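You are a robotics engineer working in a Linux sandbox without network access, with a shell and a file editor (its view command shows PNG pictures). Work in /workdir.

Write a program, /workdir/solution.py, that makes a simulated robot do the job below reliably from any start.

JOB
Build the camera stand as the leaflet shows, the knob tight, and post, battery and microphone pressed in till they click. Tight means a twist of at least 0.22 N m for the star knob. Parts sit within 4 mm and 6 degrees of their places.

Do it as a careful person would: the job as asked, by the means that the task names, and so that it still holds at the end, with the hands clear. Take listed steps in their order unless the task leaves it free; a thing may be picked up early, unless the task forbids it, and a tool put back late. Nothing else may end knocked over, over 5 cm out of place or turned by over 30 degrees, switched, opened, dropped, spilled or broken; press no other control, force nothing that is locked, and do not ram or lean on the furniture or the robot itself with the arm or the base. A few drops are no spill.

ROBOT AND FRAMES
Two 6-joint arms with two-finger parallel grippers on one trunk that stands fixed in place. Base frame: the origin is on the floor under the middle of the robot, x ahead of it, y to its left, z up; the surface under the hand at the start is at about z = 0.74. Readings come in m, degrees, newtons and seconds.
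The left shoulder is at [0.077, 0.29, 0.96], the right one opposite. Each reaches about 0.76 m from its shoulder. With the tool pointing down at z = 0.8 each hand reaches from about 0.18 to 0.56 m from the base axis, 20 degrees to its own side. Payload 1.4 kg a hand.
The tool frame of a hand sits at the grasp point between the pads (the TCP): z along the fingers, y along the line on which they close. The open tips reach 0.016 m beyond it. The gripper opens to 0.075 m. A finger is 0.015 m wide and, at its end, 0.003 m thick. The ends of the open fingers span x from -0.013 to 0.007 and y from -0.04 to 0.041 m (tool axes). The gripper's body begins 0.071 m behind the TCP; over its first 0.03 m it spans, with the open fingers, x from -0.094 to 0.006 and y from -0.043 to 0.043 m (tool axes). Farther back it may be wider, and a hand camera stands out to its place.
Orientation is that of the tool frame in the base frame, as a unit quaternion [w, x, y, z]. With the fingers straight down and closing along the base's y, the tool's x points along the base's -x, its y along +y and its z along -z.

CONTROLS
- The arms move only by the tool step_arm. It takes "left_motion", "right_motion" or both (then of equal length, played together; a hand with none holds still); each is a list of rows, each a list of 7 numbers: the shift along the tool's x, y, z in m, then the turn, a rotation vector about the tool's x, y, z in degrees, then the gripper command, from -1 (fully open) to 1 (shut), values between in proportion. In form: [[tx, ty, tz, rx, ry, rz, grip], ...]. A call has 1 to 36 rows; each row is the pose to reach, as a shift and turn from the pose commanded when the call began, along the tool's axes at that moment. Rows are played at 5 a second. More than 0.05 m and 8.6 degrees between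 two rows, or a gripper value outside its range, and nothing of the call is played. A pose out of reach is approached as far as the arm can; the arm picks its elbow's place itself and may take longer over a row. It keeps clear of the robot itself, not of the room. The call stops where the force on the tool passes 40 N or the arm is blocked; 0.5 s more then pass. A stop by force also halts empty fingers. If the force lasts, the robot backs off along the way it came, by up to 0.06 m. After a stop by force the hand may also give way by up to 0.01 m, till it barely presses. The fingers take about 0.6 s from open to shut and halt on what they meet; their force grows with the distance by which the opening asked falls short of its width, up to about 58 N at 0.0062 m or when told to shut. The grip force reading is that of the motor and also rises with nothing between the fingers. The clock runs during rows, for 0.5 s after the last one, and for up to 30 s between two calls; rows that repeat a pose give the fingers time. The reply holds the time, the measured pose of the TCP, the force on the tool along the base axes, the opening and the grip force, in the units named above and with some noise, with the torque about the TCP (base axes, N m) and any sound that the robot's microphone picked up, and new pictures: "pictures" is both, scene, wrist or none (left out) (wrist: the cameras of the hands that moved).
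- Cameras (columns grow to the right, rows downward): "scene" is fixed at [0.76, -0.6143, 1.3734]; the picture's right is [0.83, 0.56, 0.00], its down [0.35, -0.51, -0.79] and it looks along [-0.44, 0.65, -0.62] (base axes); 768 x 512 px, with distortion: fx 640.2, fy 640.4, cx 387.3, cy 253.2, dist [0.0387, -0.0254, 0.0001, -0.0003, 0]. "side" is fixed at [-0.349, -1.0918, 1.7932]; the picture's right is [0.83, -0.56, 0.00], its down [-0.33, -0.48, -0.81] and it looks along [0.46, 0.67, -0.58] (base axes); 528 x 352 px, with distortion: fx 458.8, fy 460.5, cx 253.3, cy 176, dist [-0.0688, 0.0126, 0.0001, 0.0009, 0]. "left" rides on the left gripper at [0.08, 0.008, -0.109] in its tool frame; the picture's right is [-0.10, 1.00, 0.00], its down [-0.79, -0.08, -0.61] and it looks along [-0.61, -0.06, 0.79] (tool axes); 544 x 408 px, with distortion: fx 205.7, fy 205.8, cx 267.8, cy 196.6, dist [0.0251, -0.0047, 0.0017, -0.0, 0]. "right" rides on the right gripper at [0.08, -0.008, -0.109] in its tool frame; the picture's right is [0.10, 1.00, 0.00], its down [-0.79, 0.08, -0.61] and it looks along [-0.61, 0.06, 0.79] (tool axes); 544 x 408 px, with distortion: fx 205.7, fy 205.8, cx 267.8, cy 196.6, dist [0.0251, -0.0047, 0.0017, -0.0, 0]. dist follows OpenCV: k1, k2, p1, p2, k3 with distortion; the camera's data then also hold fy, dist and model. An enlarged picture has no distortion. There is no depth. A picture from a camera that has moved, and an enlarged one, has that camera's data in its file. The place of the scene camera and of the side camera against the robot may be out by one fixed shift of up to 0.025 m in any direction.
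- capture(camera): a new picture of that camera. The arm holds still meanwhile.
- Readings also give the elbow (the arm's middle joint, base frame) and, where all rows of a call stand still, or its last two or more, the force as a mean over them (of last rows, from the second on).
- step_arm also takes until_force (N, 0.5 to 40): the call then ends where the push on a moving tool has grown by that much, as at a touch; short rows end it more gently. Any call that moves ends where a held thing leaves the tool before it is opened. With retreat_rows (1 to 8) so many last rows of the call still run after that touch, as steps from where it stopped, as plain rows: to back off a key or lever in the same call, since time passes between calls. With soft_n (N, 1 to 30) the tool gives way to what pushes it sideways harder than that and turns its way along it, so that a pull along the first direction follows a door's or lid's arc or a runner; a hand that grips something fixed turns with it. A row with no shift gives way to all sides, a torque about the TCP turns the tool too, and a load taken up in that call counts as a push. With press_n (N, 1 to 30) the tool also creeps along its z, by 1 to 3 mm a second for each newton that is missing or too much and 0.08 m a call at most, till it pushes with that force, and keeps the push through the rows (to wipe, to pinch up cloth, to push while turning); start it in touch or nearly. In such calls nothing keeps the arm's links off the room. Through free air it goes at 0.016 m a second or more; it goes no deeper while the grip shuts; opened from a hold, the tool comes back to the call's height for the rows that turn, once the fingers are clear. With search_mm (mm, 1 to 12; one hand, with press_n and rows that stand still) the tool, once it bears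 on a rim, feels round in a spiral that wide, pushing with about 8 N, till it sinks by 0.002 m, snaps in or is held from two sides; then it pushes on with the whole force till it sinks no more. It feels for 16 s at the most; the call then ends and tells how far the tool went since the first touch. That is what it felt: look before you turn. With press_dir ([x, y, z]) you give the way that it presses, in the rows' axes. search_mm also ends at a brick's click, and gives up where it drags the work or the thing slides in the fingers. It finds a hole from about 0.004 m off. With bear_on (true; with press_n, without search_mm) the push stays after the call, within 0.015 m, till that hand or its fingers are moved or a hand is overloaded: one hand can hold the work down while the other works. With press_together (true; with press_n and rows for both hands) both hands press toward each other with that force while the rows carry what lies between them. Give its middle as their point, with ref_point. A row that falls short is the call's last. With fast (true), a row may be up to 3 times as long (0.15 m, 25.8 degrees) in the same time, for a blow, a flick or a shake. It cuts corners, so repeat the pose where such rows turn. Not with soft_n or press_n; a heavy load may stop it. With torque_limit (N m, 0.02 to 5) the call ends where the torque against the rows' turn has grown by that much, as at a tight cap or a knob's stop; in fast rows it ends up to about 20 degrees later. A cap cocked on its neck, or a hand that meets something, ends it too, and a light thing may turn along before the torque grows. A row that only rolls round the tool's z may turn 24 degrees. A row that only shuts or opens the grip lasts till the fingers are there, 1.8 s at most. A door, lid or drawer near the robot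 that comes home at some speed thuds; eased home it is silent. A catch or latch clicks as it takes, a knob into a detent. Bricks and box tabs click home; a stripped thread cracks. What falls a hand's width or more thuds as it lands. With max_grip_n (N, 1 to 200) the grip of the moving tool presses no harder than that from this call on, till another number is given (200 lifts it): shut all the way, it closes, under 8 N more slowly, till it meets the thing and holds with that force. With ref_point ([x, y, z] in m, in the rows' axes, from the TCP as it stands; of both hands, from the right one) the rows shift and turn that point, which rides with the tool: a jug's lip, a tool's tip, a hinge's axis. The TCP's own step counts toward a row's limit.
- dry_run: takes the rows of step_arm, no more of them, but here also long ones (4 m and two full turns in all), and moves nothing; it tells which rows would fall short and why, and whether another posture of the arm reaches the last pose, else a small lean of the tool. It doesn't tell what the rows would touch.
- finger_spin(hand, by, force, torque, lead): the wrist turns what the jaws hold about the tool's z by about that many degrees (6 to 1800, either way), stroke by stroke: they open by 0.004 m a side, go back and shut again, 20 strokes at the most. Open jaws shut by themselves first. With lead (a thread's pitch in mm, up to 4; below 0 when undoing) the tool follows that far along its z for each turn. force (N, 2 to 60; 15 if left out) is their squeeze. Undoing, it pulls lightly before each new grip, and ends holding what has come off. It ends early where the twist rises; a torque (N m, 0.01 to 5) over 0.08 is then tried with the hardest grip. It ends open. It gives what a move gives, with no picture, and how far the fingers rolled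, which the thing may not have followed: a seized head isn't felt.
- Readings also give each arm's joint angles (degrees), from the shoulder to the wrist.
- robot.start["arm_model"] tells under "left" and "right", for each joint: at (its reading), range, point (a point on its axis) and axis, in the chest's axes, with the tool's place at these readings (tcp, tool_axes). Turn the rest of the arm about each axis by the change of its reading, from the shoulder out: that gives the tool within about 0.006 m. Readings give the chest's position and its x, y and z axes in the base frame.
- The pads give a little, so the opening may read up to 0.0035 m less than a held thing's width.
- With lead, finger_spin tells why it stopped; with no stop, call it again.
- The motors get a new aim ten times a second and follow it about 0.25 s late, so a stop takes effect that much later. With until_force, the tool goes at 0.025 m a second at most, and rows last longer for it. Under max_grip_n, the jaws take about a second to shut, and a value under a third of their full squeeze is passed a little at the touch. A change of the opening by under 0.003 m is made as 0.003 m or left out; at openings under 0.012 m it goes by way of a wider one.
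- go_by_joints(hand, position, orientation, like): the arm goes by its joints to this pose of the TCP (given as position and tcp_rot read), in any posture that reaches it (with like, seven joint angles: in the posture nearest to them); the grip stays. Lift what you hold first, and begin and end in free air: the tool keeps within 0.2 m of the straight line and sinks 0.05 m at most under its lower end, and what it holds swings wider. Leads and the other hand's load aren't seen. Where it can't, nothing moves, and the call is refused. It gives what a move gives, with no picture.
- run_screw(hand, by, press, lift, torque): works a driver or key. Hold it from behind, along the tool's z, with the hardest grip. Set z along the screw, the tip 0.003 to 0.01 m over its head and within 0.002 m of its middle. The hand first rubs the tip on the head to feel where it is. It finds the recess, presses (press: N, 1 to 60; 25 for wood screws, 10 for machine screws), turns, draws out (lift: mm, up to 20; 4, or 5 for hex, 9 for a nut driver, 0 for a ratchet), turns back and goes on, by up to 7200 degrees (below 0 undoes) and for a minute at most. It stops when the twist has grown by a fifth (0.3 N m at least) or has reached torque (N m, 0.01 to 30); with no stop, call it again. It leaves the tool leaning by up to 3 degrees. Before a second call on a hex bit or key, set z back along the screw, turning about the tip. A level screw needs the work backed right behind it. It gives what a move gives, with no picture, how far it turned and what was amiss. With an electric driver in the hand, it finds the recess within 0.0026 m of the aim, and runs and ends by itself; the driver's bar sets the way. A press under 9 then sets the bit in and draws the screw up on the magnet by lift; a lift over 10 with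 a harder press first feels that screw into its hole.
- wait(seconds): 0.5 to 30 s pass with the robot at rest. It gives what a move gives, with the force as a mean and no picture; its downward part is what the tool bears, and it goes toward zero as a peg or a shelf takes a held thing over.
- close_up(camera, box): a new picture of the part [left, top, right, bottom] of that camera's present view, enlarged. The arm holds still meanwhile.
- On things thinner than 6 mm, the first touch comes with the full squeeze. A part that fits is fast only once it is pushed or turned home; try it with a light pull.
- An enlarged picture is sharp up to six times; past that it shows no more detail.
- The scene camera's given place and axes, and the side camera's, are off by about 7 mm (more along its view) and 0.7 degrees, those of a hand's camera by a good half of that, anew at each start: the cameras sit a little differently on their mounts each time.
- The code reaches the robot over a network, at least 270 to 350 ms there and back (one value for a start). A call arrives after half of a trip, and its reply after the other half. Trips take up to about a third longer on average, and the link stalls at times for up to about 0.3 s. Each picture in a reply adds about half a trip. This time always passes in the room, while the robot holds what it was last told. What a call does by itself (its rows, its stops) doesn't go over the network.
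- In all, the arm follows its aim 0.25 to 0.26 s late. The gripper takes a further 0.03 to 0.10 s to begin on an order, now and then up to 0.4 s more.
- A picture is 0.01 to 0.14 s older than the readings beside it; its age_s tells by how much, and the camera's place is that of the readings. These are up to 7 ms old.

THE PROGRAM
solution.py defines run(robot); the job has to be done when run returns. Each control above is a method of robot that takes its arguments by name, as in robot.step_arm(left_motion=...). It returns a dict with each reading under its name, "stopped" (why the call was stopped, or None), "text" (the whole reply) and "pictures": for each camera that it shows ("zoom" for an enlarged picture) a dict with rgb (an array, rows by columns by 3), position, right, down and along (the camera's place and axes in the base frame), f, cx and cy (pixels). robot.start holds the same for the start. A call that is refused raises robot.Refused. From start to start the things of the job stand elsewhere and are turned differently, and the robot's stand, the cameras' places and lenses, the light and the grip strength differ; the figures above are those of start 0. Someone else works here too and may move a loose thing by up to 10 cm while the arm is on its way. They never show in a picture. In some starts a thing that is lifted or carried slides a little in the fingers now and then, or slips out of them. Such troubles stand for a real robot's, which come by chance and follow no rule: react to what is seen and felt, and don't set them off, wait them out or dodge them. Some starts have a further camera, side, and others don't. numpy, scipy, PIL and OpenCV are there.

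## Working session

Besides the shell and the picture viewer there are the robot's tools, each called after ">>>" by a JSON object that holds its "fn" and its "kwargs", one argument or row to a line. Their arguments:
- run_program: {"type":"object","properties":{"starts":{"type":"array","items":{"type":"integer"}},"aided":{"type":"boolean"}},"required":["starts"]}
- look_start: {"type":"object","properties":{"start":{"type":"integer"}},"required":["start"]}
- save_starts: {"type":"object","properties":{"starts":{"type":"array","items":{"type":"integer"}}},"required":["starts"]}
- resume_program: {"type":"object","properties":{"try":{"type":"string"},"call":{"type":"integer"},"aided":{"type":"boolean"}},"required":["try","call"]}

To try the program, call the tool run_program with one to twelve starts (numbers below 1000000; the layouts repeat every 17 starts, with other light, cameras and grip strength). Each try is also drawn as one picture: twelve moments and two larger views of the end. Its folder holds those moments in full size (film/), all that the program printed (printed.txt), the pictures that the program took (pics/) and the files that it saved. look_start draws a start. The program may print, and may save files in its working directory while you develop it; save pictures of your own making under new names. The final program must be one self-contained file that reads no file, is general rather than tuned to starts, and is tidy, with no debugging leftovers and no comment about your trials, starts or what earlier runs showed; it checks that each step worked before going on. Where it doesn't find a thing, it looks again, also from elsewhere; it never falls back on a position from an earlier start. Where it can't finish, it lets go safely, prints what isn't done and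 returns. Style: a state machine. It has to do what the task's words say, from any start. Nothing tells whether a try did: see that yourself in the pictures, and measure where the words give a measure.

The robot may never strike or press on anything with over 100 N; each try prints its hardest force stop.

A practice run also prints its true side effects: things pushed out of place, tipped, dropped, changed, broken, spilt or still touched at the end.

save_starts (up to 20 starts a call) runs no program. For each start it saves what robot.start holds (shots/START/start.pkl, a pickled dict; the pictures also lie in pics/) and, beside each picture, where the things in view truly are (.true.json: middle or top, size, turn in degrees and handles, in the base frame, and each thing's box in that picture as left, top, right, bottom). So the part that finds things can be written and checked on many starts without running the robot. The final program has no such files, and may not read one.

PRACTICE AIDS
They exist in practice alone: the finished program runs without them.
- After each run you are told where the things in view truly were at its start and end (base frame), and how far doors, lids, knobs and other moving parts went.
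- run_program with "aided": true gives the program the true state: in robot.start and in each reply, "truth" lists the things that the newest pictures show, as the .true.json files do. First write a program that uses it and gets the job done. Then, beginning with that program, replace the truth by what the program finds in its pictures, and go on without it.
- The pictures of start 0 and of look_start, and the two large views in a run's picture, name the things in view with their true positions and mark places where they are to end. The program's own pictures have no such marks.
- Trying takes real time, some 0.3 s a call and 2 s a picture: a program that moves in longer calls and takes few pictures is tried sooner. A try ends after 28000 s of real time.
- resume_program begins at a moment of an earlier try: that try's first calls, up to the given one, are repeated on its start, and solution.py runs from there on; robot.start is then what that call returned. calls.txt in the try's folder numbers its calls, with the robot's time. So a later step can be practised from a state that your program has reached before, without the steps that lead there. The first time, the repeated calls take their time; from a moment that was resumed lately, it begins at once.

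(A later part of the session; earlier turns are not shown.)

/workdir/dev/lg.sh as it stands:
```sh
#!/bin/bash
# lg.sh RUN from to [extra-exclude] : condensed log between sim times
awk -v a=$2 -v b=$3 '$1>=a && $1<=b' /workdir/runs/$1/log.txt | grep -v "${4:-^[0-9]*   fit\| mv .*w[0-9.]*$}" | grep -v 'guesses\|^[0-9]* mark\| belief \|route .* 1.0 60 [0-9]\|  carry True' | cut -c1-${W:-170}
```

```bash
cd /workdir; ls; ls runs | tail -30; wc -l dev/src/*.py; grep -v -E "fit |mv " runs/036_start129/log.txt | cut -c1-220 | head -150
```

```text
__pycache__
dev
pics
runs
shots
solution.py
start0
tile.py
view
030_start107
030_start108
030_start109
030_start110
030_start111
030_start112
030_start113
030_start114
030_start115
030_start116
030_start117
030_start118
031_start115
031_start117
032_start115
033_start117
034_start115
035_start117
036_start119
036_start120
036_start121
036_start122
036_start123
036_start124
036_start125
036_start126
036_start127
036_start128
036_start129
036_start130
    69 dev/src/_dev.py
   181 dev/src/a_math.py
   142 dev/src/b_shape.py
   279 dev/src/c_parts.py
   356 dev/src/d_view.py
   166 dev/src/e_belief.py
   301 dev/src/f_sight.py
   627 dev/src/g_plan.py
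   204 dev/src/h_hands.py
   181 dev/src/i_arms.py
   544 dev/src/j_job.py
  3050 total
0 == survey None call 0
0 fingers left 0.77
0 fingers right 0.86
0 guesses scene plate 0.0 [(0.58, [401.0, -117.0]), (0.33, [412.0, -136.0]), (0.29, [422.0, -123.0]), (0.28, [398.0, -96.0])]
0 verdicts plate 0.7 [True] up [-0. -0.  1.]
0 guesses scene block 0.0 [(0.22, [449.0, 84.0]), (0.2, [386.0, -404.0]), (0.19, [408.0, -382.0]), (0.19, [278.0, -467.0])]
0 verdicts block 0.71 [True] up [-0.  0.  1.]
0   shifted block block
0 guesses scene lamp 0.0 [(0.74, [431.0, -125.0]), (0.72, [449.0, -185.0]), (0.69, [452.0, -60.0]), (0.67, [539.0, -16.0])]
0 verdicts lamp 0.68 [True] up [-0.  0.  1.]
0 guesses scene spacer 0.0 [(0.43, [420.0, 181.0]), (0.15, [432.0, 160.0]), (0.13, [744.0, -131.0]), (0.13, [720.0, -131.0])]
0 verdicts spacer 0.89 [True] up [0. 0. 1.]
0 guesses scene arm 0.0 [(0.5, [258.0, -34.0]), (0.31, [357.0, -156.0]), (0.27, [343.0, -199.0]), (0.25, [229.0, -254.0])]
0 verdicts arm 0.76 [True] up [0. 0. 1.]
0 guesses scene knob 0.0 [(0.36, [243.0, 244.0]), (0.15, [261.0, 232.0]), (0.13, [231.0, 262.0]), (0.12, [696.0, 61.0])]
0 verdicts knob 0.76 [True] up [-0.  0.  1.]
0 guesses scene camera 0.0 [(0.77, [477.0, -311.0]), (0.47, [387.0, -224.0]), (0.46, [516.0, -311.0]), (0.44, [477.0, -209.0])]
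0 verdicts camera 0.69 [True] up [-0.  0.  1.]
0 guesses scene battery 0.0 [(0.65, [336.0, -317.0]), (0.29, [666.0, -167.0]), (0.22, [354.0, -329.0]), (0.19, [351.0, -302.0])]
0 verdicts battery 0.77 [True] up [0. 0. 1.]
0 guesses scene microphone 0.0 [(0.35, [210.0, 49.0]), (0.16, [345.0, 420.0]), (0.15, [520.0, 76.0]), (0.15, [749.0, 220.0])]
0 verdicts microphone 0.67 [True] up [1.   0.   0.07]
31 fingers left 0.9
31 fingers right 0.85
31 belief plate [389.0, -107.0, 760.0] -84 block [448.0, 89.0, 757.0] -79 post [480.0, 95.0, 838.0] -78 lamp [540.0, -82.0, 750.0] -88 spacer [419.0, 187.0, 754.0] 49 arm [253.0, -95.0, 750.0] -98 knob [239.0, 254.0, 753
31 == next_step None call 25
31 == look_ahead post call 26
31 plan lamp 1 False ('left', 1.57, 0.03, [-5.0, 0.0, 21.0], 'skew', 0, 'tilt', 30, None)
31 plan spacer 2 False ('left', 0.67, 0.028, [-0.0, 3.0, 21.0], 'skew', 0, 'tilt', 15, None)
31 plan arm 3 False ('right', 0.83, 0.03, [3.0, 0.0, 22.0], 'skew', 0, 'tilt', 15, None)
31 plan knob 4 False ('left', 0.45, 0.0385, [2.0, 3.0, 27.0], 'skew', 0, 'tilt', 15, None)
31 plan camera 5 False ('right', 0.75, 0.046, [1.0, -0.0, 63.0], 'skew', 0, 'tilt', 15, None)
31 plan battery 6 False ('right', 1.22, 0.042, [0.0, 3.0, 29.0], 'skew', 0, 'tilt', 15, None)
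31 plan microphone 7 False ('right', 4.28, 0.025, [8.0, 0.0, 80.0], 'skew', 0, 'tilt', 18, None)
31 == choose post call 26
31   carry True k=0 [477.  94. 940.] block 38 plate 50 [381. -29. 917.] plate 9 table 49
31 plan post 0 False ('left', 0.11, 0.016, [-0.0, -3.0, 128.0], 'skew', 0, 'tilt', 7, None)
31 == approach post call 26
50 route left 1.0 60 1 False 
63 pick miss [-1.13  2.33  0.48] [-0.14  0.2  -0.  ]
63 == grasp post call 35
66 grasped 0.0156 0.016
69 == carry post call 37
69   carry True k=0 [477.  96. 936.] block 34 plate 50 [382. -32. 918.] plate 9 table 49
69 plan post 0 False ('left', 0.11, 0.016, [-0.0, -1.0, 128.0], 'skew', 0, 'tilt', 7, None)
69 route left 1.0 60 2 True 
77 == align post call 41
77 misplaced [-30.02   1.42  36.77] [-0.08  4.16  1.03] sigma [0.17 0.35 0.56] [True, True] [True, True]
77 !! MISHAP the post is not over its seat
77 == recover post call 43
81 == carry post call 44
81   carry True k=0 [381. -12. 917.] plate 8 block 37 [382. -33. 918.] plate 9 table 49
81 plan post 0 False ('left', 0.11, 0.016, [-0.0, -1.0, 128.0], 'skew', 0, 'tilt', 3, None)
81 route left 1.0 60 2 True 
85 == align post call 48
85 misplaced [-29.98  -3.78  34.45] [-0.55  4.67  0.38] sigma [0.14 0.25 0.44] [True, True] [True, True]
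85 !! MISHAP the post is not over its seat
85 == recover post call 50
89 == carry post call 51
89   carry True k=0 [377. -14. 915.] plate 5 block 37 [382. -33. 918.] plate 9 table 49
89 plan post 0 False ('left', 0.11, 0.016, [-0.0, -1.0, 128.0], 'skew', 0, 'tilt', 3, None)
89 route left 1.0 60 2 True 
92 == align post call 55
92 misplaced [-29.52  -5.15  39.1 ] [-0.6   4.72  0.38] sigma [0.14 0.23 0.43] [True, True] [True, True]
100 misplaced [-31.03  -8.26  29.  ] [-1.35  5.01  0.3 ] sigma [0.1  0.18 0.4 ] [True, True] [True, True]
106 misplaced [-31.25  -8.28  26.65] [-1.47  5.06  0.35] sigma [0.09 0.17 0.39] [True, True] [True, True]
112 misplaced [-30.99  -6.67  28.5 ] [-1.38  4.97  0.39] sigma [0.09 0.17 0.39] [True, True] [True, True]
112 == insert post call 66
121 sunk [-31.65  -6.79  25.48] [0.  1.4 0.5]
128 wiggled [-31.72  -6.73  25.12] [-1.5  4.1 -0.6]
128 misplaced [-31.21  -7.33  25.37] [-1.22  4.87  0.48] sigma [0.09 0.17 0.4 ] [True, True] [True, True]
128 == lower post call 70
135 home [-31.17  -6.75  24.02] [-2.6  3.5  8. ]
149 home [-30.44  -6.96  23.97] [-0.7  0.9  8.8]
149 misplaced [-31.61  -7.3   25.29] [-0.26  4.59  0.5 ] sigma [0.11 0.25 0.94] [True, True] [True, True]
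149 == withdraw post call 75
153 == align post call 76
153 misplaced [-31.32  -6.94  35.19] [-0.1   4.54  0.55] sigma [0.17 0.29 0.59] [True, True] [True, True]
153 !! MISHAP the post is not over its seat
153 == recover post call 78
156 == carry post call 79
156   carry True k=0 [373. -13. 916.] plate 6 block 36 [382. -33. 918.] plate 9 table 50
156 plan post 0 False ('left', 0.09, 0.016, [-0.0, -1.0, 128.0], 'skew', 0, 'tilt', 4, None)
156 route left 1.0 60 2 True 
160 == align post call 83
160 misplaced [-30.47  -7.21  32.1 ] [-1.34  4.97  0.34] sigma [0.14 0.23 0.45] [True, True] [True, True]
160 !! MISHAP the post is not over its seat
160 == recover post call 85
164 == carry post call 86
164   carry True k=0 [376. -14. 912.] plate 3 block 36 [382. -33. 918.] plate 9 table 50
164 plan post 0 False ('left', 0.09, 0.016, [0.0, -1.0, 128.0], 'skew', 0, 'tilt', 4, None)
164 route left 1.0 60 1 True 
168 == align post call 90
168 misplaced [-30.32  -7.19  33.73] [-1.29  4.81  0.41] sigma [0.13 0.21 0.38] [True, True] [True, True]
168 !! MISHAP the post is not over its seat
168 == recover post call 92
172 == carry post call 93
172   carry True k=0 [376. -14. 914.] plate 5 block 37 [310. 299. 882.] table 14 wall 32
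172 plan post 0 True ('left', 3.21, 0.016, [0.0, -1.0, 128.0], 'skew', 0, 'tilt', 4, [0.31, 0.3])
172 route left 1.0 60 2 True 
188 == set_down post call 98
188   shifted post post
201 guesses scene post 0.0 [(0.68, [220.0, 100.0]), (0.51, [220.0, 124.0]), (0.5, [332.0, 416.0]), (0.5, [299.0, 416.0])]
201 guesses scene post 0.012 [(0.0, [51.0, -505.0]), (0.0, [51.0, -505.0]), (0.0, [51.0, -505.0]), (0.0, [51.0, -505.0])]
201 route left 1.0 60 1 False 
214 guesses scene post 0.0 [(0.68, [220.0, 100.0]), (0.52, [332.0, 416.0]), (0.51, [296.0, 416.0]), (0.51, [222.0, 379.0])]
214 guesses scene post 0.012 [(0.0, [51.0, -505.0]), (0.0, [51.0, -505.0]), (0.0, [51.0, -505.0]), (0.0, [51.0, -505.0])]
214 guesses left post 0.0 [(0.46, [336.0, 411.0]), (0.41, [312.0, 414.0]), (0.4, [318.0, 299.0]), (0.39, [297.0, 445.0])]
214 guesses left post 0.012 [(0.0, [190.0, -501.0]), (0.0, [190.0, -501.0]), (0.0, [190.0, -501.0]), (0.0, [190.0, -501.0])]
214 guesses right post 0.0 [(0.39, [507.0, 401.0]), (0.38, [348.0, 392.0]), (0.38, [315.0, 384.0]), (0.37, [392.0, 392.0])]
214 guesses right post 0.012 [(0.0, [190.0, -501.0]), (0.0, [190.0, -501.0]), (0.0, [190.0, -501.0]), (0.0, [190.0, -501.0])]
214 guesses side post 0.0 [(0.35, [225.0, 233.0]), (0.33, [390.0, 157.0]), (0.32, [228.0, 272.0]), (0.31, [197.0, 250.0])]
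214 guesses side post 0.012 [(0.0, [190.0, -501.0]), (0.0, [190.0, -501.0]), (0.0, [190.0, -501.0]), (0.0, [190.0, -501.0])]
214 guesses scene post 0.0 [(0.77, [600.0, 407.0]), (0.69, [220.0, 97.0]), (0.66, [780.0, 32.0]), (0.62, [576.0, 407.0])]
214 guesses scene post 0.012 [(0.53, [467.0, -210.0]), (0.53, [337.0, -31.0]), (0.53, [328.0, -212.0]), (0.49, [452.0, -24.0])]
214 guesses left post 0.0 [(0.91, [662.0, 434.0]), (0.82, [573.0, 438.0]), (0.7, [626.0, 437.0]), (0.7, [835.0, 432.0])]
214 guesses left post 0.012 [(0.62, [437.0, 16.0]), (0.54, [305.0, 13.0]), (0.52, [423.0, -148.0]), (0.51, [308.0, -11.0])]
214 guesses right post 0.0 [(0.71, [615.0, -92.0]), (0.66, [627.0, -263.0]), (0.66, [600.0, 29.0]), (0.66, [600.0, 77.0])]
214 guesses right post 0.012 [(0.57, [434.0, 16.0]), (0.56, [308.0, -35.0]), (0.54, [440.0, -26.0]), (0.53, [305.0, -11.0])]
214 guesses side post 0.0 [(0.74, [673.0, 429.0]), (0.65, [590.0, 446.0]), (0.63, [609.0, 439.0]), (0.61, [470.0, 434.0])]
214 guesses side post 0.012 [(0.6, [314.0, -44.0]), (0.57, [452.0, -17.0]), (0.55, [449.0, 7.0]), (0.53, [311.0, -17.0])]
214 route left 1.0 60 1 False 
288 guesses left post 0.0 [(0.61, [342.0, 405.0]), (0.6, [409.0, 429.0]), (0.56, [314.0, 431.0]), (0.5, [294.0, 439.0])]
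288 guesses left post 0.012 [(0.0, [190.0, -501.0]), (0.0, [190.0, -501.0]), (0.0, [190.0, -501.0]), (0.0, [190.0, -501.0])]
288 guesses left post 0.0 [(0.81, [338.0, 431.0]), (0.6, [409.0, 429.0]), (0.6, [541.0, 429.0]), (0.58, [517.0, 429.0])]
288 guesses left post 0.012 [(0.64, [437.0, 16.0]), (0.54, [423.0, -180.0]), (0.5, [431.0, 73.0]), (0.47, [410.0, 12.0])]
288 verdicts post 0.47 [False, False, False] up [1.   0.02 0.01]
288 route left 1.0 60 1 False 
310 guesses left post 0.0 [(0.22, [318.0, 154.0]), (0.2, [264.0, 142.0]), (0.19, [297.0, 148.0]), (0.18, [460.0, 224.0])]
310 guesses left post 0.012 [(0.0, [51.0, -505.0]), (0.0, [51.0, -505.0]), (0.0, [51.0, -505.0]), (0.0, [51.0, -505.0])]
310 guesses left post 0.0 [(0.65, [636.0, 145.0]), (0.64, [663.0, 131.0]), (0.61, [871.0, 135.0]), (0.59, [601.0, 152.0])]
310 guesses left post 0.012 [(0.55, [322.0, 2.0]), (0.54, [446.0, 19.0]), (0.53, [426.0, -159.0]), (0.51, [341.0, -179.0])]
310 verdicts post 0.48 [False, None, None] up [ 1.    0.   -0.03]
310 route left 1.0 60 1 False 
335 guesses left post 0.0 [(0.75, [309.0, 249.0]), (0.66, [282.0, 229.0]), (0.59, [276.0, 205.0]), (0.57, [340.0, 233.0])]
335 guesses left post 0.012 [(0.0, [190.0, -501.0]), (0.0, [190.0, -501.0]), (0.0, [190.0, -501.0]), (0.0, [190.0, -501.0])]
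335 verdicts post 0.75 [True] up [ 1. -0.  0.]
335 == next_step post call 186
335 == look_ahead post call 187
335 == choose post call 187
335   carry True k=1 [315. 335. 771.] slope 14 table 15 [383. -29. 868.] plate 9 block 45
335 plan post 0 False ('left', 3.4, 0.024, [4.0, 0.0, 78.0], 'skew', 0, 'tilt', 22, None)
335 == approach post call 187
346 route left 1.0 60 2 False 
354 !! MISHAP stopped in row 19 (left hand): the arm was blocked (forearm on something outside); the commanded pose is now the measured one
354 == recover post call 191
357 == next_step post call 193
357 == look_ahead post call 194
357 == choose post call 194
357   carry True k=0 [317. 381. 776.] slope 8 table 16 [349. 233. 774.] table 14 plate 50
```

```bash
cd /workdir; cat dev/src/j_job.py
```

```text
# ----------------------------------------------------------------- the job

MOST_SETBACKS = 12
KNOB_TORQUE, KNOB_PITCH, THREAD = 0.58, 1.25 * MM, 2200 * DEG


class Builder:
    """The state machine: each state does one thing, checks that it worked, and returns the next state."""

    def __init__(self, robot):
        self.robot, self.belief = robot, Belief()
        self.hands = Hands(robot, self.belief)
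        self.sight = Sight(robot, self.belief, self.hands.openings)
        self.planner = Planner(self.belief)
        self.arms = Arms(self.hands, self.planner)
        self.finder = Finder(self.sight, self.arms)
        self.mounted, self.foreseen, self.tight = set(), set(), False
        self.name, self.plan, self.side = None, None, "left"
        self.ahead, self.lay_down = (), False
        self.stroke, self.screwed = None, 0.0
        self.setbacks = self.hitches = self.tries = self.strokes = 0

    def run(self):
        state = self.survey
        state = TRACE.get("resume") or state  #dev
        while state:
            trace_state(self, state)  #dev
            try:
                state = state()
            except (Mishap, self.robot.Refused) as trouble:
                trace("!! MISHAP", trouble)  #dev
                self.setbacks += 1
                state = self.recover if self.setbacks < MOST_SETBACKS + 3 else self.give_up

    # ---- what the states share

    def cameras(self):
        return self.side, "scene", other(self.side), "side"

    def seat(self, height=0.0):
        """The pose of the part in hand at this height over its seat."""
        part = PARTS[self.name]
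        return self.belief.where(part.host) @ part.seat @ shift(z=height) @ self.plan.likeness

    def tool_for(self, T):
        """The tool's pose that puts the part in hand at T."""
        return T @ inv(self.belief.value[self.name])

    def misplacement(self):
        """How far the part in hand is from its seat: a twist in the seat's axes."""
        likeness = inv(self.plan.likeness)
        return untwist(inv(self.seat() @ likeness) @ self.belief.where(self.name) @ likeness)

    def foot(self):
        """The point of the part that goes into its seat first."""
        return (self.belief.where(self.name) @ inv(self.plan.likeness))[:3, 3]

    def over_seat(self):
        return (self.plan.spot is None and PARTS[self.name].host in self.belief
                and norm(self.misplacement()[:2]) < 15 * MM)

    def clicked(self):
        return PARTS[self.name].clicks and self.hands.heard("snap", "click")

    def inspect(self, wide=False):
        """Looks at the part in hand and at what it goes on, from two sides at least, and gives its misplacement."""
        name, part = self.name, PARTS[self.name]
        hosts = [part.host] + [STEPS[STEPS.index(name) - 1]] * (name in ("spacer", "arm", "knob"))
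        mouth = (self.seat(part.tight) @ inv(self.plan.likeness))[:3, 3]
        points = self.sight.corners(name)
        points = np.vstack([mouth, points if wide else points[np.linalg.norm(points - mouth, axis=1) < 0.045]])
        held, below = [], []
        for camera in self.cameras():
            if camera in self.sight.frames and min(held.count(True), below.count(True)) < 2:
                seen = self.sight.look(camera, [name] + hosts, points, 0.035 if wide else 0.02)
                held.append(seen[name])
                below.append(any(seen.get(host) for host in hosts) or seen[part.host])
        if True not in below and False in below:
            self.find_stand()
        if wide and True not in held and self.sight.confirm(name, self.cameras(), widen=2.5) is False:
            self.lay_down = True
            raise Mishap(f"the {name} is not seen in the hand")
        miss = self.misplacement()
        trace("misplaced", miss[:3] * 1e3, miss[3:] / DEG, "sigma", np.sqrt(np.diag(self.belief.doubt(part.host, name)[1]))[:3] * 1e3, held, below)  #dev
        return miss

    def find_stand(self):
        if not self.sight.confirm("plate", self.cameras(), 2, widen=3.0):
            self.belief.forget("plate")
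            raise Mishap("the plate is not where it was")

    def lift_off(self):
        """Lifts the part in hand clear of its seat, as far as the arm reaches."""
        here, room = self.belief.where(self.side), self.planner.room(self.side)
        for rise in np.arange(PARTS[self.name].clear + HOVER - self.misplacement()[2], 0, -2 * MM):
            if joint_room(room.joints(shift(z=rise) @ here)) > 0:
                return self.hands.line(self.side, shift(z=rise) @ here, 0.15)

    def let_go(self, parent):
        name, side, hands = self.name, self.side, self.hands
        hands.masses[side] = hands.widths[side] = 0.0
        hands.relax(side)
        self.belief.attach(name, parent)
        self.belief.loosen(name, spread(1, 1, 1.2, 1.5, 1.5, 1.5))
        hands.set_opening(side, opening_for(self.plan.width, self.belief.where(side)))
        with suppress(Mishap):
            self.arms.back_off(side)

    # ---- choosing what to do

    def survey(self):
        self.finder.survey(self.robot.start["pictures"])
        for name in PARTS:
            if name not in self.belief:
                self.finder.search(name)
        trace_truth(self.belief)  #dev
        return self.next_step

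    def next_step(self):
        to_do = [name for name in STEPS if name not in self.mounted]
        self.ahead, self.lay_down = (), False
        if self.setbacks >= MOST_SETBACKS:
            return self.give_up
        if "plate" not in self.belief:
            self.name = "plate"
            return self.search
        if "knob" in self.mounted and not self.tight:
            return self.tighten
        if not to_do:
            return self.finish
        self.name = to_do[0]
        self.finder.review()
        return self.look_ahead if self.name in self.belief else self.search

    def search(self):
        if self.finder.search(self.name):
            return self.next_step
        if self.name in STEPS and self.find_on_seat((0.0,)):
            return self.check_seat
        self.setbacks += 3
        raise Mishap(f"the {self.name} is not found")

    def look_ahead(self):
        """Fetches a later part now if the stand will be in its way by then."""
        for k in range(STEPS.index(self.name) + 1, len(STEPS)):
            name = STEPS[k]
            if name not in self.foreseen and all(n in self.belief for n in STEPS[:k + 1]):
                self.foreseen.add(name)
                if self.planner.plan(name, seated=STEPS[:k]) is None:
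                    self.name, self.ahead, self.lay_down = name, STEPS[:k], True
                    break
        return self.choose

    def choose(self):
        name = self.name
        if name in self.sight.marks:
            self.finder.make_out(name)
        self.plan = self.planner.plan(name, None, self.ahead, self.lay_down)
        if self.plan is None and self.ahead:
            return self.next_step
        if self.plan is None:
            self.belief.forget(name)
            self.setbacks += 1
            raise Mishap(f"no way to take the {name}")
        self.side = self.plan.side
        stations = self.planner.stations(name, self.plan, self.planner.room(self.side))
        self.arms.make_way(self.side, stations, [T[:3, 3] for T in stations[1::2]])
        return self.approach

    # ---- taking a part

    def find_again(self, enough):
        """Makes sure that the part still lies where it did, and gives the tool's pose to take it."""
        name, belief = self.name, self.belief
        if not self.sight.confirm(name, self.cameras(), enough, border=0.03):
            belief.forget(name)
            raise Mishap(f"the {name} is not where it was")
        return self.plan.pick(belief.where(name))

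    def approach(self):
        """Brings the open fingers round the part. The grasp counts as failed till it holds."""
        name, plan, side, hands = self.name, self.plan, self.side, self.hands
        self.planner.failed.append((name, side, self.belief.where(name) @ plan.grasp))
        planned, opening = plan.pick(self.belief.where(name)), plan.opening(self.belief.where(name))
        self.arms.open_to(side, opening)
        room = self.planner.room(side)
        self.arms.travel(side, room.joints(room.way_out(planned, opening)))
        self.sight.overview(side)
        pick = self.find_again(2)
        if (norm(pick[:3, 3] - planned[:3, 3]) > 0.025 or angle_of(inv(planned) @ pick) > 25 * DEG
                or np.isinf(self.planner.room(side).close_quarters(name, pick, plan.width, opening, LIFT, -1.5 * MM))):
            raise Mishap(f"the {name} cannot be taken as planned")
        hands.line(side, pick @ shift(z=-26 * MM))
        pick = self.find_again(1)
        for allowed in (2.0, 2.6, 3.5):
            hands.settle(side, pick)
            pick = self.find_again(1)
            miss = untwist(inv(pick) @ self.belief.where(side))
            trace("pick miss", miss[:3] * 1e3, miss[3:] / DEG)  #dev
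            if norm(miss[:3] * [1, 0.6, 1]) < allowed * MM and norm(miss[3:]) < 1.4 * allowed * DEG:
                return self.grasp
        raise Mishap(f"the hand does not get to the {name}")

    def grasp(self):
        name, plan, side, belief, hands = self.name, self.plan, self.side, self.belief, self.hands
        pick, rise = plan.pick(belief.where(name)), self.planner.lift_for(name)
        miss = untwist(inv(belief.where(side)) @ pick)
        hands.set_opening(side, 0)
        trace("grasped", hands.openings[side], plan.width)  #dev
        if abs(hands.openings[side] - plan.width + MM) > 3.5 * MM:
            hands.set_opening(side, plan.opening(belief.where(name)))
            belief.loosen(name, spread(3, 3, 1, 1, 1, 5))
            raise Mishap(f"the fingers did not close on the {name} as planned")
        self.planner.failed.pop()
        held = twist(miss * [1, 0, 1, 0, 1, 0]) @ inv(plan.grasp)
        A = adjoint(inv(held))
        belief.put(name, side, held, A @ spread(1.5, 0.4, 1.5, 1, 2.5, 1.5) @ A.T * (1 + 8 * abs(plan.skew)))
        hands.masses[side], hands.widths[side] = PARTS[name].mass, hands.openings[side]
        hands.sounds, self.tries, self.hitches = "", 0, 0
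        hands.line(side, shift(z=rise) @ belief.where(side), 0.2)
        return self.carry

    def carry(self):
        name, side = self.name, self.side
        if not self.sight.confirm(name, self.cameras(), 2):
            self.sight.confirm(name, self.cameras(), 2, widen=2.5)
        plan = self.planner.plan(name, self.plan, self.ahead, self.lay_down)
        if plan is None and self.hitches:
            self.foreseen.discard(name)
            plan = self.planner.parking(name, self.plan)
        if plan is None:
            self.lay_down = bool(self.ahead)
            raise Mishap(f"no way on with the {name}")
        self.plan = plan
        stations = self.planner.stations(name, plan, self.planner.room(side))
        self.arms.make_way(side, stations, [stations[-1][:3, 3]])
        self.arms.travel(side, self.hands.joints(side, stations[2]))
        self.sight.overview(side)
        return self.align if plan.spot is None else self.set_down

    def set_down(self):
        name, spot, belief = self.name, self.plan.spot, self.belief
        self.sight.confirm(name, self.cameras(), 2)
        with suppress(Stop):
            self.hands.line(self.side, self.tool_for(shift(z=-1.5 * MM) @ spot), 0.08, rock=True)
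        self.let_go(None)
        T = PARTS[name].laid(spot, belief.where(name))
        belief.put(name, None, T, about(T, apply(T, PARTS[name].shape.centre), spread(3, 3, 0.5, 0.5, 0.5, 4)))
        if self.tries or not self.sight.confirm(name, self.cameras(), 2):
            belief.forget(name)
            self.finder.search(name, True)
        self.setbacks += not self.ahead
        return self.next_step

    # ---- mounting it

    def align(self):
        """Brings the part right over its seat."""
        miss = self.inspect(True)
        slid = untwist(self.belief.value[self.name] @ self.plan.grasp)
        if norm(slid[:3]) > 4 * MM or norm(slid[3:]) > 5 * DEG:
            raise Mishap(f"the {self.name} has slid in the fingers")
        if norm(miss[:2]) > 30 * MM or norm(miss[3:]) > 15 * DEG:
            raise Mishap(f"the {self.name} is not over its seat")
        height = PARTS[self.name].clear + 4 * MM
        for _ in range(3):
            self.hands.settle(self.side, self.tool_for(self.seat(height)))
            miss = self.inspect()
            if norm(miss[:2]) < 2.5 * MM and abs(miss[2] - height) < 4 * MM and norm(miss[3:]) < 2 * DEG:
                break
        return self.insert

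    def entered(self, miss):
        depth = PARTS[self.name].tight - miss[2]
        return depth > (1.2 if norm(miss[:2]) < 1.2 * MM else 2.4) * MM

    def insert(self):
        """Lowers the part onto the mouth of its fit and feels its way in; failing that, lifts it for another try."""
        side, part, hands = self.side, PARTS[self.name], self.hands
        mouth, aside = self.seat(part.tight - MM), np.zeros(3)
        hands.line(side, self.tool_for(mouth), 0.05, rock=True)
        trace("sunk", self.misplacement()[:3] * 1e3, hands.forces[side])  #dev
        for least, most in ((0.3, 1.5), (1, 3.5), (2.5, 6)):
            hands.feel(side, self.tool_for(shift(*aside) @ mouth), self.foot(), least * MM, most * MM)
            trace("wiggled", self.misplacement()[:3] * 1e3, hands.forces[side])  #dev
            if self.entered(self.misplacement()):
                break
            aside += 0.6 * ((mouth @ inv(self.plan.likeness))[:3, 3] - self.foot()) * [1, 1, 0]
        if self.misplacement()[2] > part.tight - 5 * MM and not self.entered(self.inspect()):
            return self.withdraw
        return self.lower if part.tight > 14 * MM else self.press if part.clicks else self.release

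    def lower(self):
        """Slides the part down a long fit."""
        side, part, hands = self.side, PARTS[self.name], self.hands
        hands.line(side, self.tool_for(self.seat(-2 * MM)), 0.1, rock=True)
        trace("home", self.misplacement()[:3] * 1e3, hands.forces[side])  #dev
        if self.misplacement()[2] > (6 if part.clicks else 3) * MM:
            hands.feel(side, self.tool_for(self.seat(self.misplacement()[2] - 3 * MM)), self.foot(), MM, 4 * MM)
            hands.line(side, self.tool_for(self.seat(-2 * MM)), 0.1, rock=True)
            trace("home", self.misplacement()[:3] * 1e3, hands.forces[side])  #dev
            self.belief.loosen(self.name, 0.3 * self.sight.slack(self.name)[1])
            if self.inspect()[2] > 9 * MM:
                return self.withdraw
        return self.press if part.clicks else self.release

    def withdraw(self):
        self.lift_off()
        self.tries += 1
        if self.tries % 3 == 0:
            self.lay_down = self.tries % 6 == 0
            raise Mishap(f"the {self.name} does not go in")
        return self.align

    def press(self):
        """Presses harder and harder till the part clicks."""
        for force in (19, 23, 27, 31):
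            if not self.clicked():
                with suppress(Stop):
                    self.hands.press(self.side, self.foot(), force)
                trace("push", force, self.misplacement()[:3] * 1e3, self.misplacement()[3:] / DEG, self.hands.sounds)  #dev
        if not self.clicked():
            self.lay_down = self.hitches >= 2
            raise Mishap(f"the {self.name} did not click")
        return self.release

    def release(self):
        self.belief.relabel(self.name, inv(self.plan.likeness))
        self.let_go(PARTS[self.name].host)
        for camera in (self.side, "scene"):
            self.sight.look(camera, [self.name, PARTS[self.name].host])
        return self.check_seat

    def check_seat(self):
        """A part that is not down in its seat, or has not clicked, stays on the list and is taken up again."""
        name, part, belief = self.name, PARTS[self.name], self.belief
        miss = untwist(inv(part.seat) @ belief.value[name])
        trace("seated", name, miss[:3] * 1e3, miss[3:] / DEG)  #dev
        trace_truth(belief)  #dev
        down = (norm(miss[:2]) < 4 * MM and miss[2] < (10.5 if name == "knob" else 5) * MM
                and norm(miss[3:5 if name == "knob" else 6]) < 6 * DEG)
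        if not (self.clicked() if part.clicks else down):
            self.setbacks += 1
            return self.next_step
        belief.observe(part.host, name, part.seat, part.play)
        self.mounted.add(name)
        self.hands.sounds, self.setbacks = "", 0
        return self.next_step

    # ---- tightening the knob

    def tighten(self):
        """Brings a hand to the knob, for strokes as long as it can make."""
        self.name = "knob"
        side, stroke = self.planner.stroke()
        if side is None:
            raise Mishap("no hand can turn the knob")
        self.side, self.stroke, self.strokes = side, stroke, 0
        trace("stroke", self.side, len(self.stroke), np.degrees(np.arccos(-self.stroke[0][2, 2])))  #dev
        self.arms.make_way(side, [self.round_knob(angle) for angle in np.linspace(0, self.sweep(), 5)],
                           [self.belief.where("knob")[:3, 3]])
        self.arms.open_to(side, KNOB_OPENING)
        room = self.planner.room(side)
        self.arms.travel(side, room.joints(room.way_out(self.round_knob(0), KNOB_OPENING)))
        self.sight.overview(side)
        self.find_knob()
        self.hands.line(side, self.round_knob(0))
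        return self.turn

    def sweep(self):
        return (len(self.stroke) - 1) * 10 * DEG

    def round_knob(self, angle):
        """The tool's pose at this angle of a stroke."""
        return pose(rz(-angle), self.belief.where("knob")[:3, 3]) @ self.stroke[0]

    def sweep_to(self, start, end, pace, **options):
        angles = np.linspace(start, end, int(abs(end - start) / (10 * DEG)) + 2)[1:]
        self.hands.move(self.side, [self.hands.joints(self.side, self.round_knob(a)) for a in angles], pace, **options)

    def find_knob(self):
        if not self.sight.confirm("knob", self.cameras(), 2):
            self.find_stand()

    def grip_knob(self):
        hands, side = self.hands, self.side
        if self.strokes % 4 == 0:
            self.find_knob()
        miss = untwist(inv(self.round_knob(0)) @ self.belief.where(side))
        trace("knob", self.strokes, untwist(inv(PARTS["knob"].seat) @ self.belief.value["knob"])[:3] * 1e3, "plate", self.belief.where("plate")[:2, 3] * 1e3, round(yaw_of(self.belief.where("plate")) / DEG, 1), "off", miss[:3] * 1e3)  #dev
        if norm(miss[:3]) > 2.5 * MM:
            hands.settle(side, self.round_knob(0))
        hands.set_opening(side, 0)
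        self.strokes += 1
        self.belief.loosen("knob", spread(0.05, 0.05, 0.3, 0.1, 0.1, 6))
        if abs(hands.openings[side] - 38 * MM) > 3 * MM:
            hands.set_opening(side, KNOB_OPENING)
            if self.sight.confirm("knob", self.cameras(), widen=2.5) is False:
                self.find_stand()
                self.belief.forget("knob")
                self.mounted.remove("knob")
                self.screwed = 0.0
            raise Mishap("the fingers did not close on the knob")

    def note_turn(self, angle):
        """The knob has turned with the hand since that stood at this angle of its stroke; gives the new angle."""
        belief = self.belief
        turned = -rotvec(belief.where(self.side) @ inv(self.round_knob(angle)))[2]
        belief.value["knob"] = belief.value["knob"] @ pose(rz(-turned), -KNOB_PITCH * turned / (2 * np.pi) * Z)
        self.screwed += turned
        return angle + turned

    def turn(self):
        """One stroke. Near the end of the thread, or once the knob resists, it goes in steps and reads the twist."""
        hands, side = self.hands, self.side
        self.grip_knob()
        angle, twist_felt, stopped = 0.0, 0.0, False
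        while angle < self.sweep() - 4 * DEG and twist_felt < KNOB_TORQUE:
            wary = stopped or twist_felt > 0.25
            step = 7 * DEG if wary else max(THREAD - self.screwed, 18 * DEG)
            try:
                self.sweep_to(angle, min(angle + step, self.sweep()), 0.5 if wary else 0.9, force=-4 * Z,
                              **({"torque_limit": 0.5} if step > 30 * DEG else {}))
                stopped, twist_felt = False, hands.torques[side][2]
            except Stop as stop:
                if "torque" not in str(stop):
                    raise
                stopped = True
            finally:
                angle = self.note_turn(angle)
            trace("turned", round(angle / DEG), round(self.screwed / DEG), hands.torques[side], hands.forces[side])  #dev
        if twist_felt > 0.25:
            hands.relax(side)
        hands.set_opening(side, KNOB_OPENING)
        if twist_felt >= KNOB_TORQUE:
            return self.check_knob
        if self.screwed > 1.6 * THREAD:
            self.screwed = THREAD
            raise Mishap("the knob does not come tight")
        self.sweep_to(angle, 0, 1.0)
        return self.turn

    def check_knob(self):
        """The knob has to be down on the arm; lamp and arm stand straight under it."""
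        belief = self.belief
        self.arms.back_off(self.side)
        for name in ("lamp", "spacer", "arm"):
            belief.put(name, "post", PARTS[name].seat, spread(0.3, 0.3, 0.3, 0.5, 0.5, 1))
        for camera in (self.side, "scene"):
            self.sight.look(camera, ["arm", "knob", "lamp"], border=0.03)
        height = belief.between("arm", "knob")[0][2, 3] - 20 * MM
        trace("knob height", height * 1e3)  #dev
        if height > 3.5 * MM:
            raise Mishap("the knob resists but is not down")
        self.tight, self.setbacks = True, 0
        return self.next_step

    # ---- setbacks and the end

    def recover(self):
        """Gets the hand clear after a mishap, and finds out whether it still holds its part."""
        side, hands = self.side, self.hands
        hands.pause()
        name = self.arms.held(side)
        if name is None:
            if hands.grips[side] == 1:
                hands.set_opening(side, KNOB_OPENING)
            with suppress(Mishap):
                self.arms.back_off(side)
            return self.next_step
        if self.over_seat() and self.clicked():
            return self.release
        if hands.has_lost(side):
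            return self.retrieve
        if self.over_seat():
            self.lift_off()
        if "plate" not in self.belief and not self.finder.search("plate"):
            raise Mishap("the plate is not found")
        self.hitches += 1
        self.lay_down |= self.hitches == 5 or self.setbacks >= MOST_SETBACKS
        return self.carry

    def retrieve(self):
        """Seeks a part that has slipped out of the hand: on its seat, if it was over that, and round about."""
        name, side = self.name, self.side
        heights = (0.0, min(self.misplacement()[2], PARTS[name].tight)) if self.over_seat() else ()
        self.belief.forget(name)
        self.hands.set_opening(side, self.plan.width + 5 * MM)
        with suppress(Mishap):
            self.arms.back_off(side)
        if self.find_on_seat(heights):
            return self.check_seat
        self.finder.search(name, True)
        return self.next_step

    def find_on_seat(self, heights):
        name, part, belief = self.name, PARTS[self.name], self.belief
        last = belief.where(name) if name in belief.value else None
        for height in heights if part.host in belief else ():
            belief.put(name, part.host, part.seat @ shift(z=height), spread(1.5, 1.5, 7, 3, 3, 6))
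            if self.sight.confirm(name, self.cameras(), 2, border=0.03, widen=0):
                return True
            belief.put(name, None, belief.where(name) if last is None else last, ON_TABLE)
            belief.forget(name)
        return False

    def lower_and_let_go(self):
        room, T = self.planner.room(self.side), self.belief.where(self.side)
        load = apply(self.belief.value[self.name], PARTS[self.name].skin)
        while joint_room(room.joints(T)) > 2 * DEG and min(room.gaps(room.joints(T), self.plan.width, load)) > 0:
            T = shift(z=-2 * MM) @ T
        with suppress(Mishap):
            self.hands.line(self.side, T, 0.15)
        self.let_go(None)

    def give_up(self):
        with suppress(Mishap, self.robot.Refused):
            if self.arms.held(self.side):
                self.lower_and_let_go()
        self.arms.park()
        left = [f"the {name} is not mounted" for name in STEPS if name not in self.mounted]
        print("Not done:", ", ".join(left + ["the knob is not tight"] * (not self.tight)))

    def finish(self):
        """Takes the hands clear, and looks once more at the parts that nothing holds down."""
        self.arms.park()
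        for name in ("camera", "battery", "microphone"):
            if self.sight.confirm(name, ("scene", "side", *SIDE), widen=2.5) is False:
                trace("not on its seat", name)  #dev
                self.belief.forget(name)
                if self.finder.search(name, True):
                    self.mounted.remove(name)
                    return self.next_step
                self.arms.park()
                print(f"Not sure: the {name} was mounted, but is not seen in its place")
                break
        trace("DONE")  #dev
        return None


def run(robot):
    Builder(robot).run()
```

```bash
cd /workdir; ls runs/036_start129 runs/036_start129/ov | head -100; sed -n 1,60p runs/036_start129/log.txt | cut -c1-260; W=260 dev/lg.sh 036_start129 60 112
```

```text
runs/036_start129:
calls.txt
film
film.png
log.txt
moves.pkl
ov
pics
printed.txt
solution.py
st

runs/036_start129/ov:
001.jpg
002.jpg
003.jpg
004.jpg
005.jpg
006.jpg
007.jpg
008.jpg
009.jpg
010.jpg
011.jpg
012.jpg
013.jpg
014.jpg
015.jpg
016.jpg
017.jpg
018.jpg
019.jpg
020.jpg
021.jpg
022.jpg
023.jpg
024.jpg
025.jpg
026.jpg
027.jpg
028.jpg
029.jpg
030.jpg
031.jpg
032.jpg
033.jpg
034.jpg
035.jpg
036.jpg
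037.jpg
038.jpg
039.jpg
040.jpg
041.jpg
042.jpg
043.jpg
044.jpg
045.jpg
046.jpg
047.jpg
048.jpg
049.jpg
050.jpg
051.jpg
052.jpg
053.jpg
054.jpg
055.jpg
056.jpg
057.jpg
058.jpg
059.jpg
060.jpg
061.jpg
062.jpg
063.jpg
064.jpg
065.jpg
066.jpg
067.jpg
068.jpg
069.jpg
070.jpg
071.jpg
072.jpg
073.jpg
074.jpg
075.jpg
076.jpg
077.jpg
078.jpg
079.jpg
080.jpg
081.jpg
082.jpg
083.jpg
084.jpg
085.jpg
086.jpg
087.jpg
0 == survey None call 0
0 fingers left 0.77
0 fingers right 0.86
0 guesses scene plate 0.0 [(0.58, [401.0, -117.0]), (0.33, [412.0, -136.0]), (0.29, [422.0, -123.0]), (0.28, [398.0, -96.0])]
0   fit 1 scene plate OK  s0.74 n829 seen1.00 sur0.3 tint0.71 c0.00 [-3.   0.8 -1.9] [-0.1  0.1 -0.1] judge
0   fit 1 scene plate BAD s0.37 n844 seen1.00 sur1.1 tint0.73 c0.00 [ 0.2 -5.8  4.8] [ 0.4 -0.4 -0.4] judge
0   fit 2 scene plate OK  s0.70 n829 seen1.00 sur0.6 tint0.72 c0.00 [ 0.2  0.5 -2.8] [-0.2  0.3 -0. ] judge
0   fit 3 right plate OK  s0.75 n668 seen0.86 sur1.1 tint0.72 c0.00 [-33.2   1.8  -5.5] [ 0.   3.5 -0.9] 
0 verdicts plate 0.7 [True] up [-0. -0.  1.]
0   fit 1 scene plate OK  s0.72 n829 seen1.00 sur0.7 tint0.72 c0.00 [ 0.  -0.2  0.3] [-0. -0.  0.] 
0   fit 4 right plate OK  s0.57 n780 seen1.00 sur0.7 tint0.73 c0.00 [-0.1 -0.1 -0. ] [ 0.  0. -0.] 
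0   fit 5 left plate OK  s0.62 n824 seen0.98 sur0.8 tint0.79 c0.00 [-12.1   4.2  -4.8] [0.7 0.1 0.5] 
0   fit 6 side plate OK  s0.48 n472 seen0.59 sur0.9 tint1.00 c0.00 [ 6.  10.6 15.6] [ 0.1 -0.3  0.5] 
0 guesses scene block 0.0 [(0.22, [449.0, 84.0]), (0.2, [386.0, -404.0]), (0.19, [408.0, -382.0]), (0.19, [278.0, -467.0])]
0   fit 1 scene block OK  s0.64 n301 seen1.00 sur0.4 tint0.97 c0.00 [1.6 1.9 0.2] [-0.  -0.   0.5] judge
0   fit 1 scene block BAD s0.16 n212 seen0.71 sur1.0 tint0.88 c0.00 [6.2 0.9 0.4] [-0.1 -0.  -2.8] judge
0   fit 1 scene block BAD s0.14 n204 seen0.68 sur1.3 tint0.71 c0.00 [ 5.6 -3.2  1. ] [-0.1 -0.   5.6] judge
0   fit 1 scene block BAD s0.14 n265 seen0.88 sur1.2 tint0.75 c0.00 [-3.6 -2.5  0.4] [0.1 0.1 5.1] judge
0   fit 1 scene block BAD s0.37 n318 seen1.00 sur0.4 tint1.00 c0.00 [ 1.8  1.7 -0.3] [0.  0.  0.1] judge
0   fit 1 scene block BAD s0.27 n224 seen0.70 sur1.9 tint0.99 c0.00 [ 6.2 -6.8 -0.6] [ 0.1 -0.   6.8] judge
0   fit 1 scene block BAD s0.15 n234 seen0.74 sur1.1 tint0.20 c0.00 [ 3.9 -2.7  0.1] [ 0.1 -0.   5. ] judge
0   fit 1 scene block BAD s0.14 n277 seen0.87 sur1.5 tint0.30 c0.00 [ 2.2 -2.4  1.4] [-0.   0.3  5. ] judge
0   fit 7 scene block OK  s0.71 n301 seen1.00 sur1.3 tint0.96 c0.00 [ 0.7 -0.1  0.2] [ 0.4 -0.3 -0.2] judge
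0   fit 8 right block OK  s0.62 n300 seen0.94 sur1.2 tint0.95 c0.00 [-0.7  0.7 -0.7] [-0.1  0.1  0. ] 
0 verdicts block 0.71 [True] up [-0.  0.  1.]
0   fit 1 scene block OK  s0.62 n301 seen1.00 sur0.4 tint0.96 c0.00 [ 0.  -0.1  0.2] [-0. -0. -0.] 
0   shifted block block
0   fit 4 right block OK  s0.53 n300 seen0.94 sur0.4 tint0.94 c0.00 [-1.  -1.6 -0. ] [-0.   0.   0.1] 
0   fit 5 left block OK  s0.51 n318 seen1.00 sur0.7 tint0.97 c0.00 [ 0.8 -0.8 -1.9] [-0.3 -0.3 -0.2] 
0   fit 6 side block BAD s0.43 n271 seen0.85 sur0.7 tint0.73 c0.00 [-0.1  0.3 -2.4] [ 0.1 -0.   0.3] 
0   fit 9 scene post OK  s0.75 n337 seen0.86 sur0.6 tint0.85 c0.00 [0.4 0.4 0.8] [0.1 0.3 0.1] 
0 guesses scene lamp 0.0 [(0.74, [431.0, -125.0]), (0.72, [449.0, -185.0]), (0.69, [452.0, -60.0]), (0.67, [539.0, -16.0])]
0   fit 1 scene lamp OK  s0.42 n537 seen0.91 sur0.6 tint0.87 c0.00 [ 3.4  1.9 -0. ] [ 0.  0. -0.] judge
0   fit 1 scene lamp OK  s0.61 n589 seen1.00 sur0.4 tint0.97 c0.00 [1.4 1.5 0. ] [0.1 0.  1.2] judge
0   fit 10 scene lamp OK  s0.68 n589 seen1.00 sur0.8 tint0.97 c0.00 [0.6 0.  0.2] [ 0.2 -0.  -0. ] judge
0   fit 11 right lamp OK  s0.58 n571 seen1.00 sur1.6 tint0.97 c0.00 [-0.5  0.2 -0.7] [ 0.2  0.1 -0.2] 
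0 verdicts lamp 0.68 [True] up [-0.  0.  1.]
0 guesses scene spacer 0.0 [(0.43, [420.0, 181.0]), (0.15, [432.0, 160.0]), (0.13, [744.0, -131.0]), (0.13, [720.0, -131.0])]
0   fit 1 scene spacer OK  s0.65 n167 seen0.82 sur1.7 tint0.95 c0.00 [0.7 1.8 0. ] [-0.  -0.  10.1] judge
0   fit 12 scene spacer OK  s0.89 n166 seen0.81 sur0.4 tint0.97 c0.00 [ 0.7 -0.1 -0. ] [0.1 0.  0.6] judge
0   fit 13 right spacer OK  s0.80 n203 seen1.00 sur1.3 tint0.97 c0.00 [-0.4  0.7 -0. ] [ 0.1 -0.   0.1] 
0 verdicts spacer 0.89 [True] up [0. 0. 1.]
0 guesses scene arm 0.0 [(0.5, [258.0, -34.0]), (0.31, [357.0, -156.0]), (0.27, [343.0, -199.0]), (0.25, [229.0, -254.0])]
0   fit 1 scene arm OK  s0.69 n626 seen1.00 sur0.5 tint0.99 c0.00 [ 2.3  0.5 -0.1] [-0.  -0.  -2.2] judge
0   fit 14 scene arm OK  s0.76 n626 seen1.00 sur1.0 tint1.00 c0.00 [ 0.2  0.2 -0.6] [-0.2 -0.1 -0.1] judge
0   fit 15 right arm OK  s0.63 n633 seen1.00 sur2.1 tint1.00 c0.00 [ 0.9  0.4 -1.2] [ 0.  -0.2  0.1] 
0 verdicts arm 0.76 [True] up [0. 0. 1.]
0 guesses scene knob 0.0 [(0.36, [243.0, 244.0]), (0.15, [261.0, 232.0]), (0.13, [231.0, 262.0]), (0.12, [696.0, 61.0])]
0   fit 1 scene knob OK  s0.69 n142 seen1.00 sur1.4 tint1.00 c0.00 [-2.5  5.7  0.1] [-0. -0. -6.] judge
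0   fit 16 scene knob OK  s0.76 n141 seen1.00 sur0.5 tint0.99 c0.00 [ 1.2 -0.4 -0. ] [ 0.1  0.1 -1.6] judge
0   fit 17 right knob OK  s0.65 n101 seen0.72 sur1.5 tint0.98 c0.00 [-0.6  0.5  0.5] [ 0.1  0.1 -0.2] 
0 verdicts knob 0.76 [True] up [-0.  0.  1.]
0 guesses scene camera 0.0 [(0.77, [477.0, -311.0]), (0.47, [387.0, -224.0]), (0.46, [516.0, -311.0]), (0.44, [477.0, -209.0])]
0   fit 1 scene camera OK  s0.61 n469 seen1.00 sur0.5 tint1.00 c0.00 [ 0.6  1.6 -0. ] [ 0.   0.1 -2.4] judge
0   fit 1 scene camera BAD s0.16 n428 seen1.00 sur0.6 tint0.96 c0.00 [ 0.1 -1.7 -0. ] [-0.   0.  -3.3] judge
0   fit 18 scene camera OK  s0.69 n468 seen1.00 sur0.8 tint0.99 c0.00 [ 0.5 -0.1  0.7] [-0.1  0.   0.1] judge
0   fit 19 right camera OK  s0.56 n382 seen0.88 sur2.5 tint1.00 c0.00 [-0.4 -1.   1.5] [-0.2 -0.   0.1] 
0 verdicts camera 0.69 [True] up [-0.  0.  1.]
0 guesses scene battery 0.0 [(0.65, [336.0, -317.0]), (0.29, [666.0, -167.0]), (0.22, [354.0, -329.0]), (0.19, [351.0, -302.0])]
0   fit 1 scene battery OK  s0.74 n177 seen1.00 sur1.0 tint0.87 c0.00 [-0.1  1.5  0. ] [-0.   0.  -5.5] judge
63 pick miss [-1.13  2.33  0.48] [-0.14  0.2  -0.  ]
63 == grasp post call 35
66 grasped 0.0156 0.016
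69 == carry post call 37
69 plan post 0 False ('left', 0.11, 0.016, [-0.0, -1.0, 128.0], 'skew', 0, 'tilt', 7, None)
77 == align post call 41
77 misplaced [-30.02   1.42  36.77] [-0.08  4.16  1.03] sigma [0.17 0.35 0.56] [True, True] [True, True]
77 !! MISHAP the post is not over its seat
77 == recover post call 43
81 == carry post call 44
81 plan post 0 False ('left', 0.11, 0.016, [-0.0, -1.0, 128.0], 'skew', 0, 'tilt', 3, None)
85 == align post call 48
85 misplaced [-29.98  -3.78  34.45] [-0.55  4.67  0.38] sigma [0.14 0.25 0.44] [True, True] [True, True]
85 !! MISHAP the post is not over its seat
85 == recover post call 50
89 == carry post call 51
89 plan post 0 False ('left', 0.11, 0.016, [-0.0, -1.0, 128.0], 'skew', 0, 'tilt', 3, None)
92 == align post call 55
92 misplaced [-29.52  -5.15  39.1 ] [-0.6   4.72  0.38] sigma [0.14 0.23 0.43] [True, True] [True, True]
100 misplaced [-31.03  -8.26  29.  ] [-1.35  5.01  0.3 ] sigma [0.1  0.18 0.4 ] [True, True] [True, True]
106 misplaced [-31.25  -8.28  26.65] [-1.47  5.06  0.35] sigma [0.09 0.17 0.39] [True, True] [True, True]
112 misplaced [-30.99  -6.67  28.5 ] [-1.38  4.97  0.39] sigma [0.09 0.17 0.39] [True, True] [True, True]
112 == insert post call 66
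```

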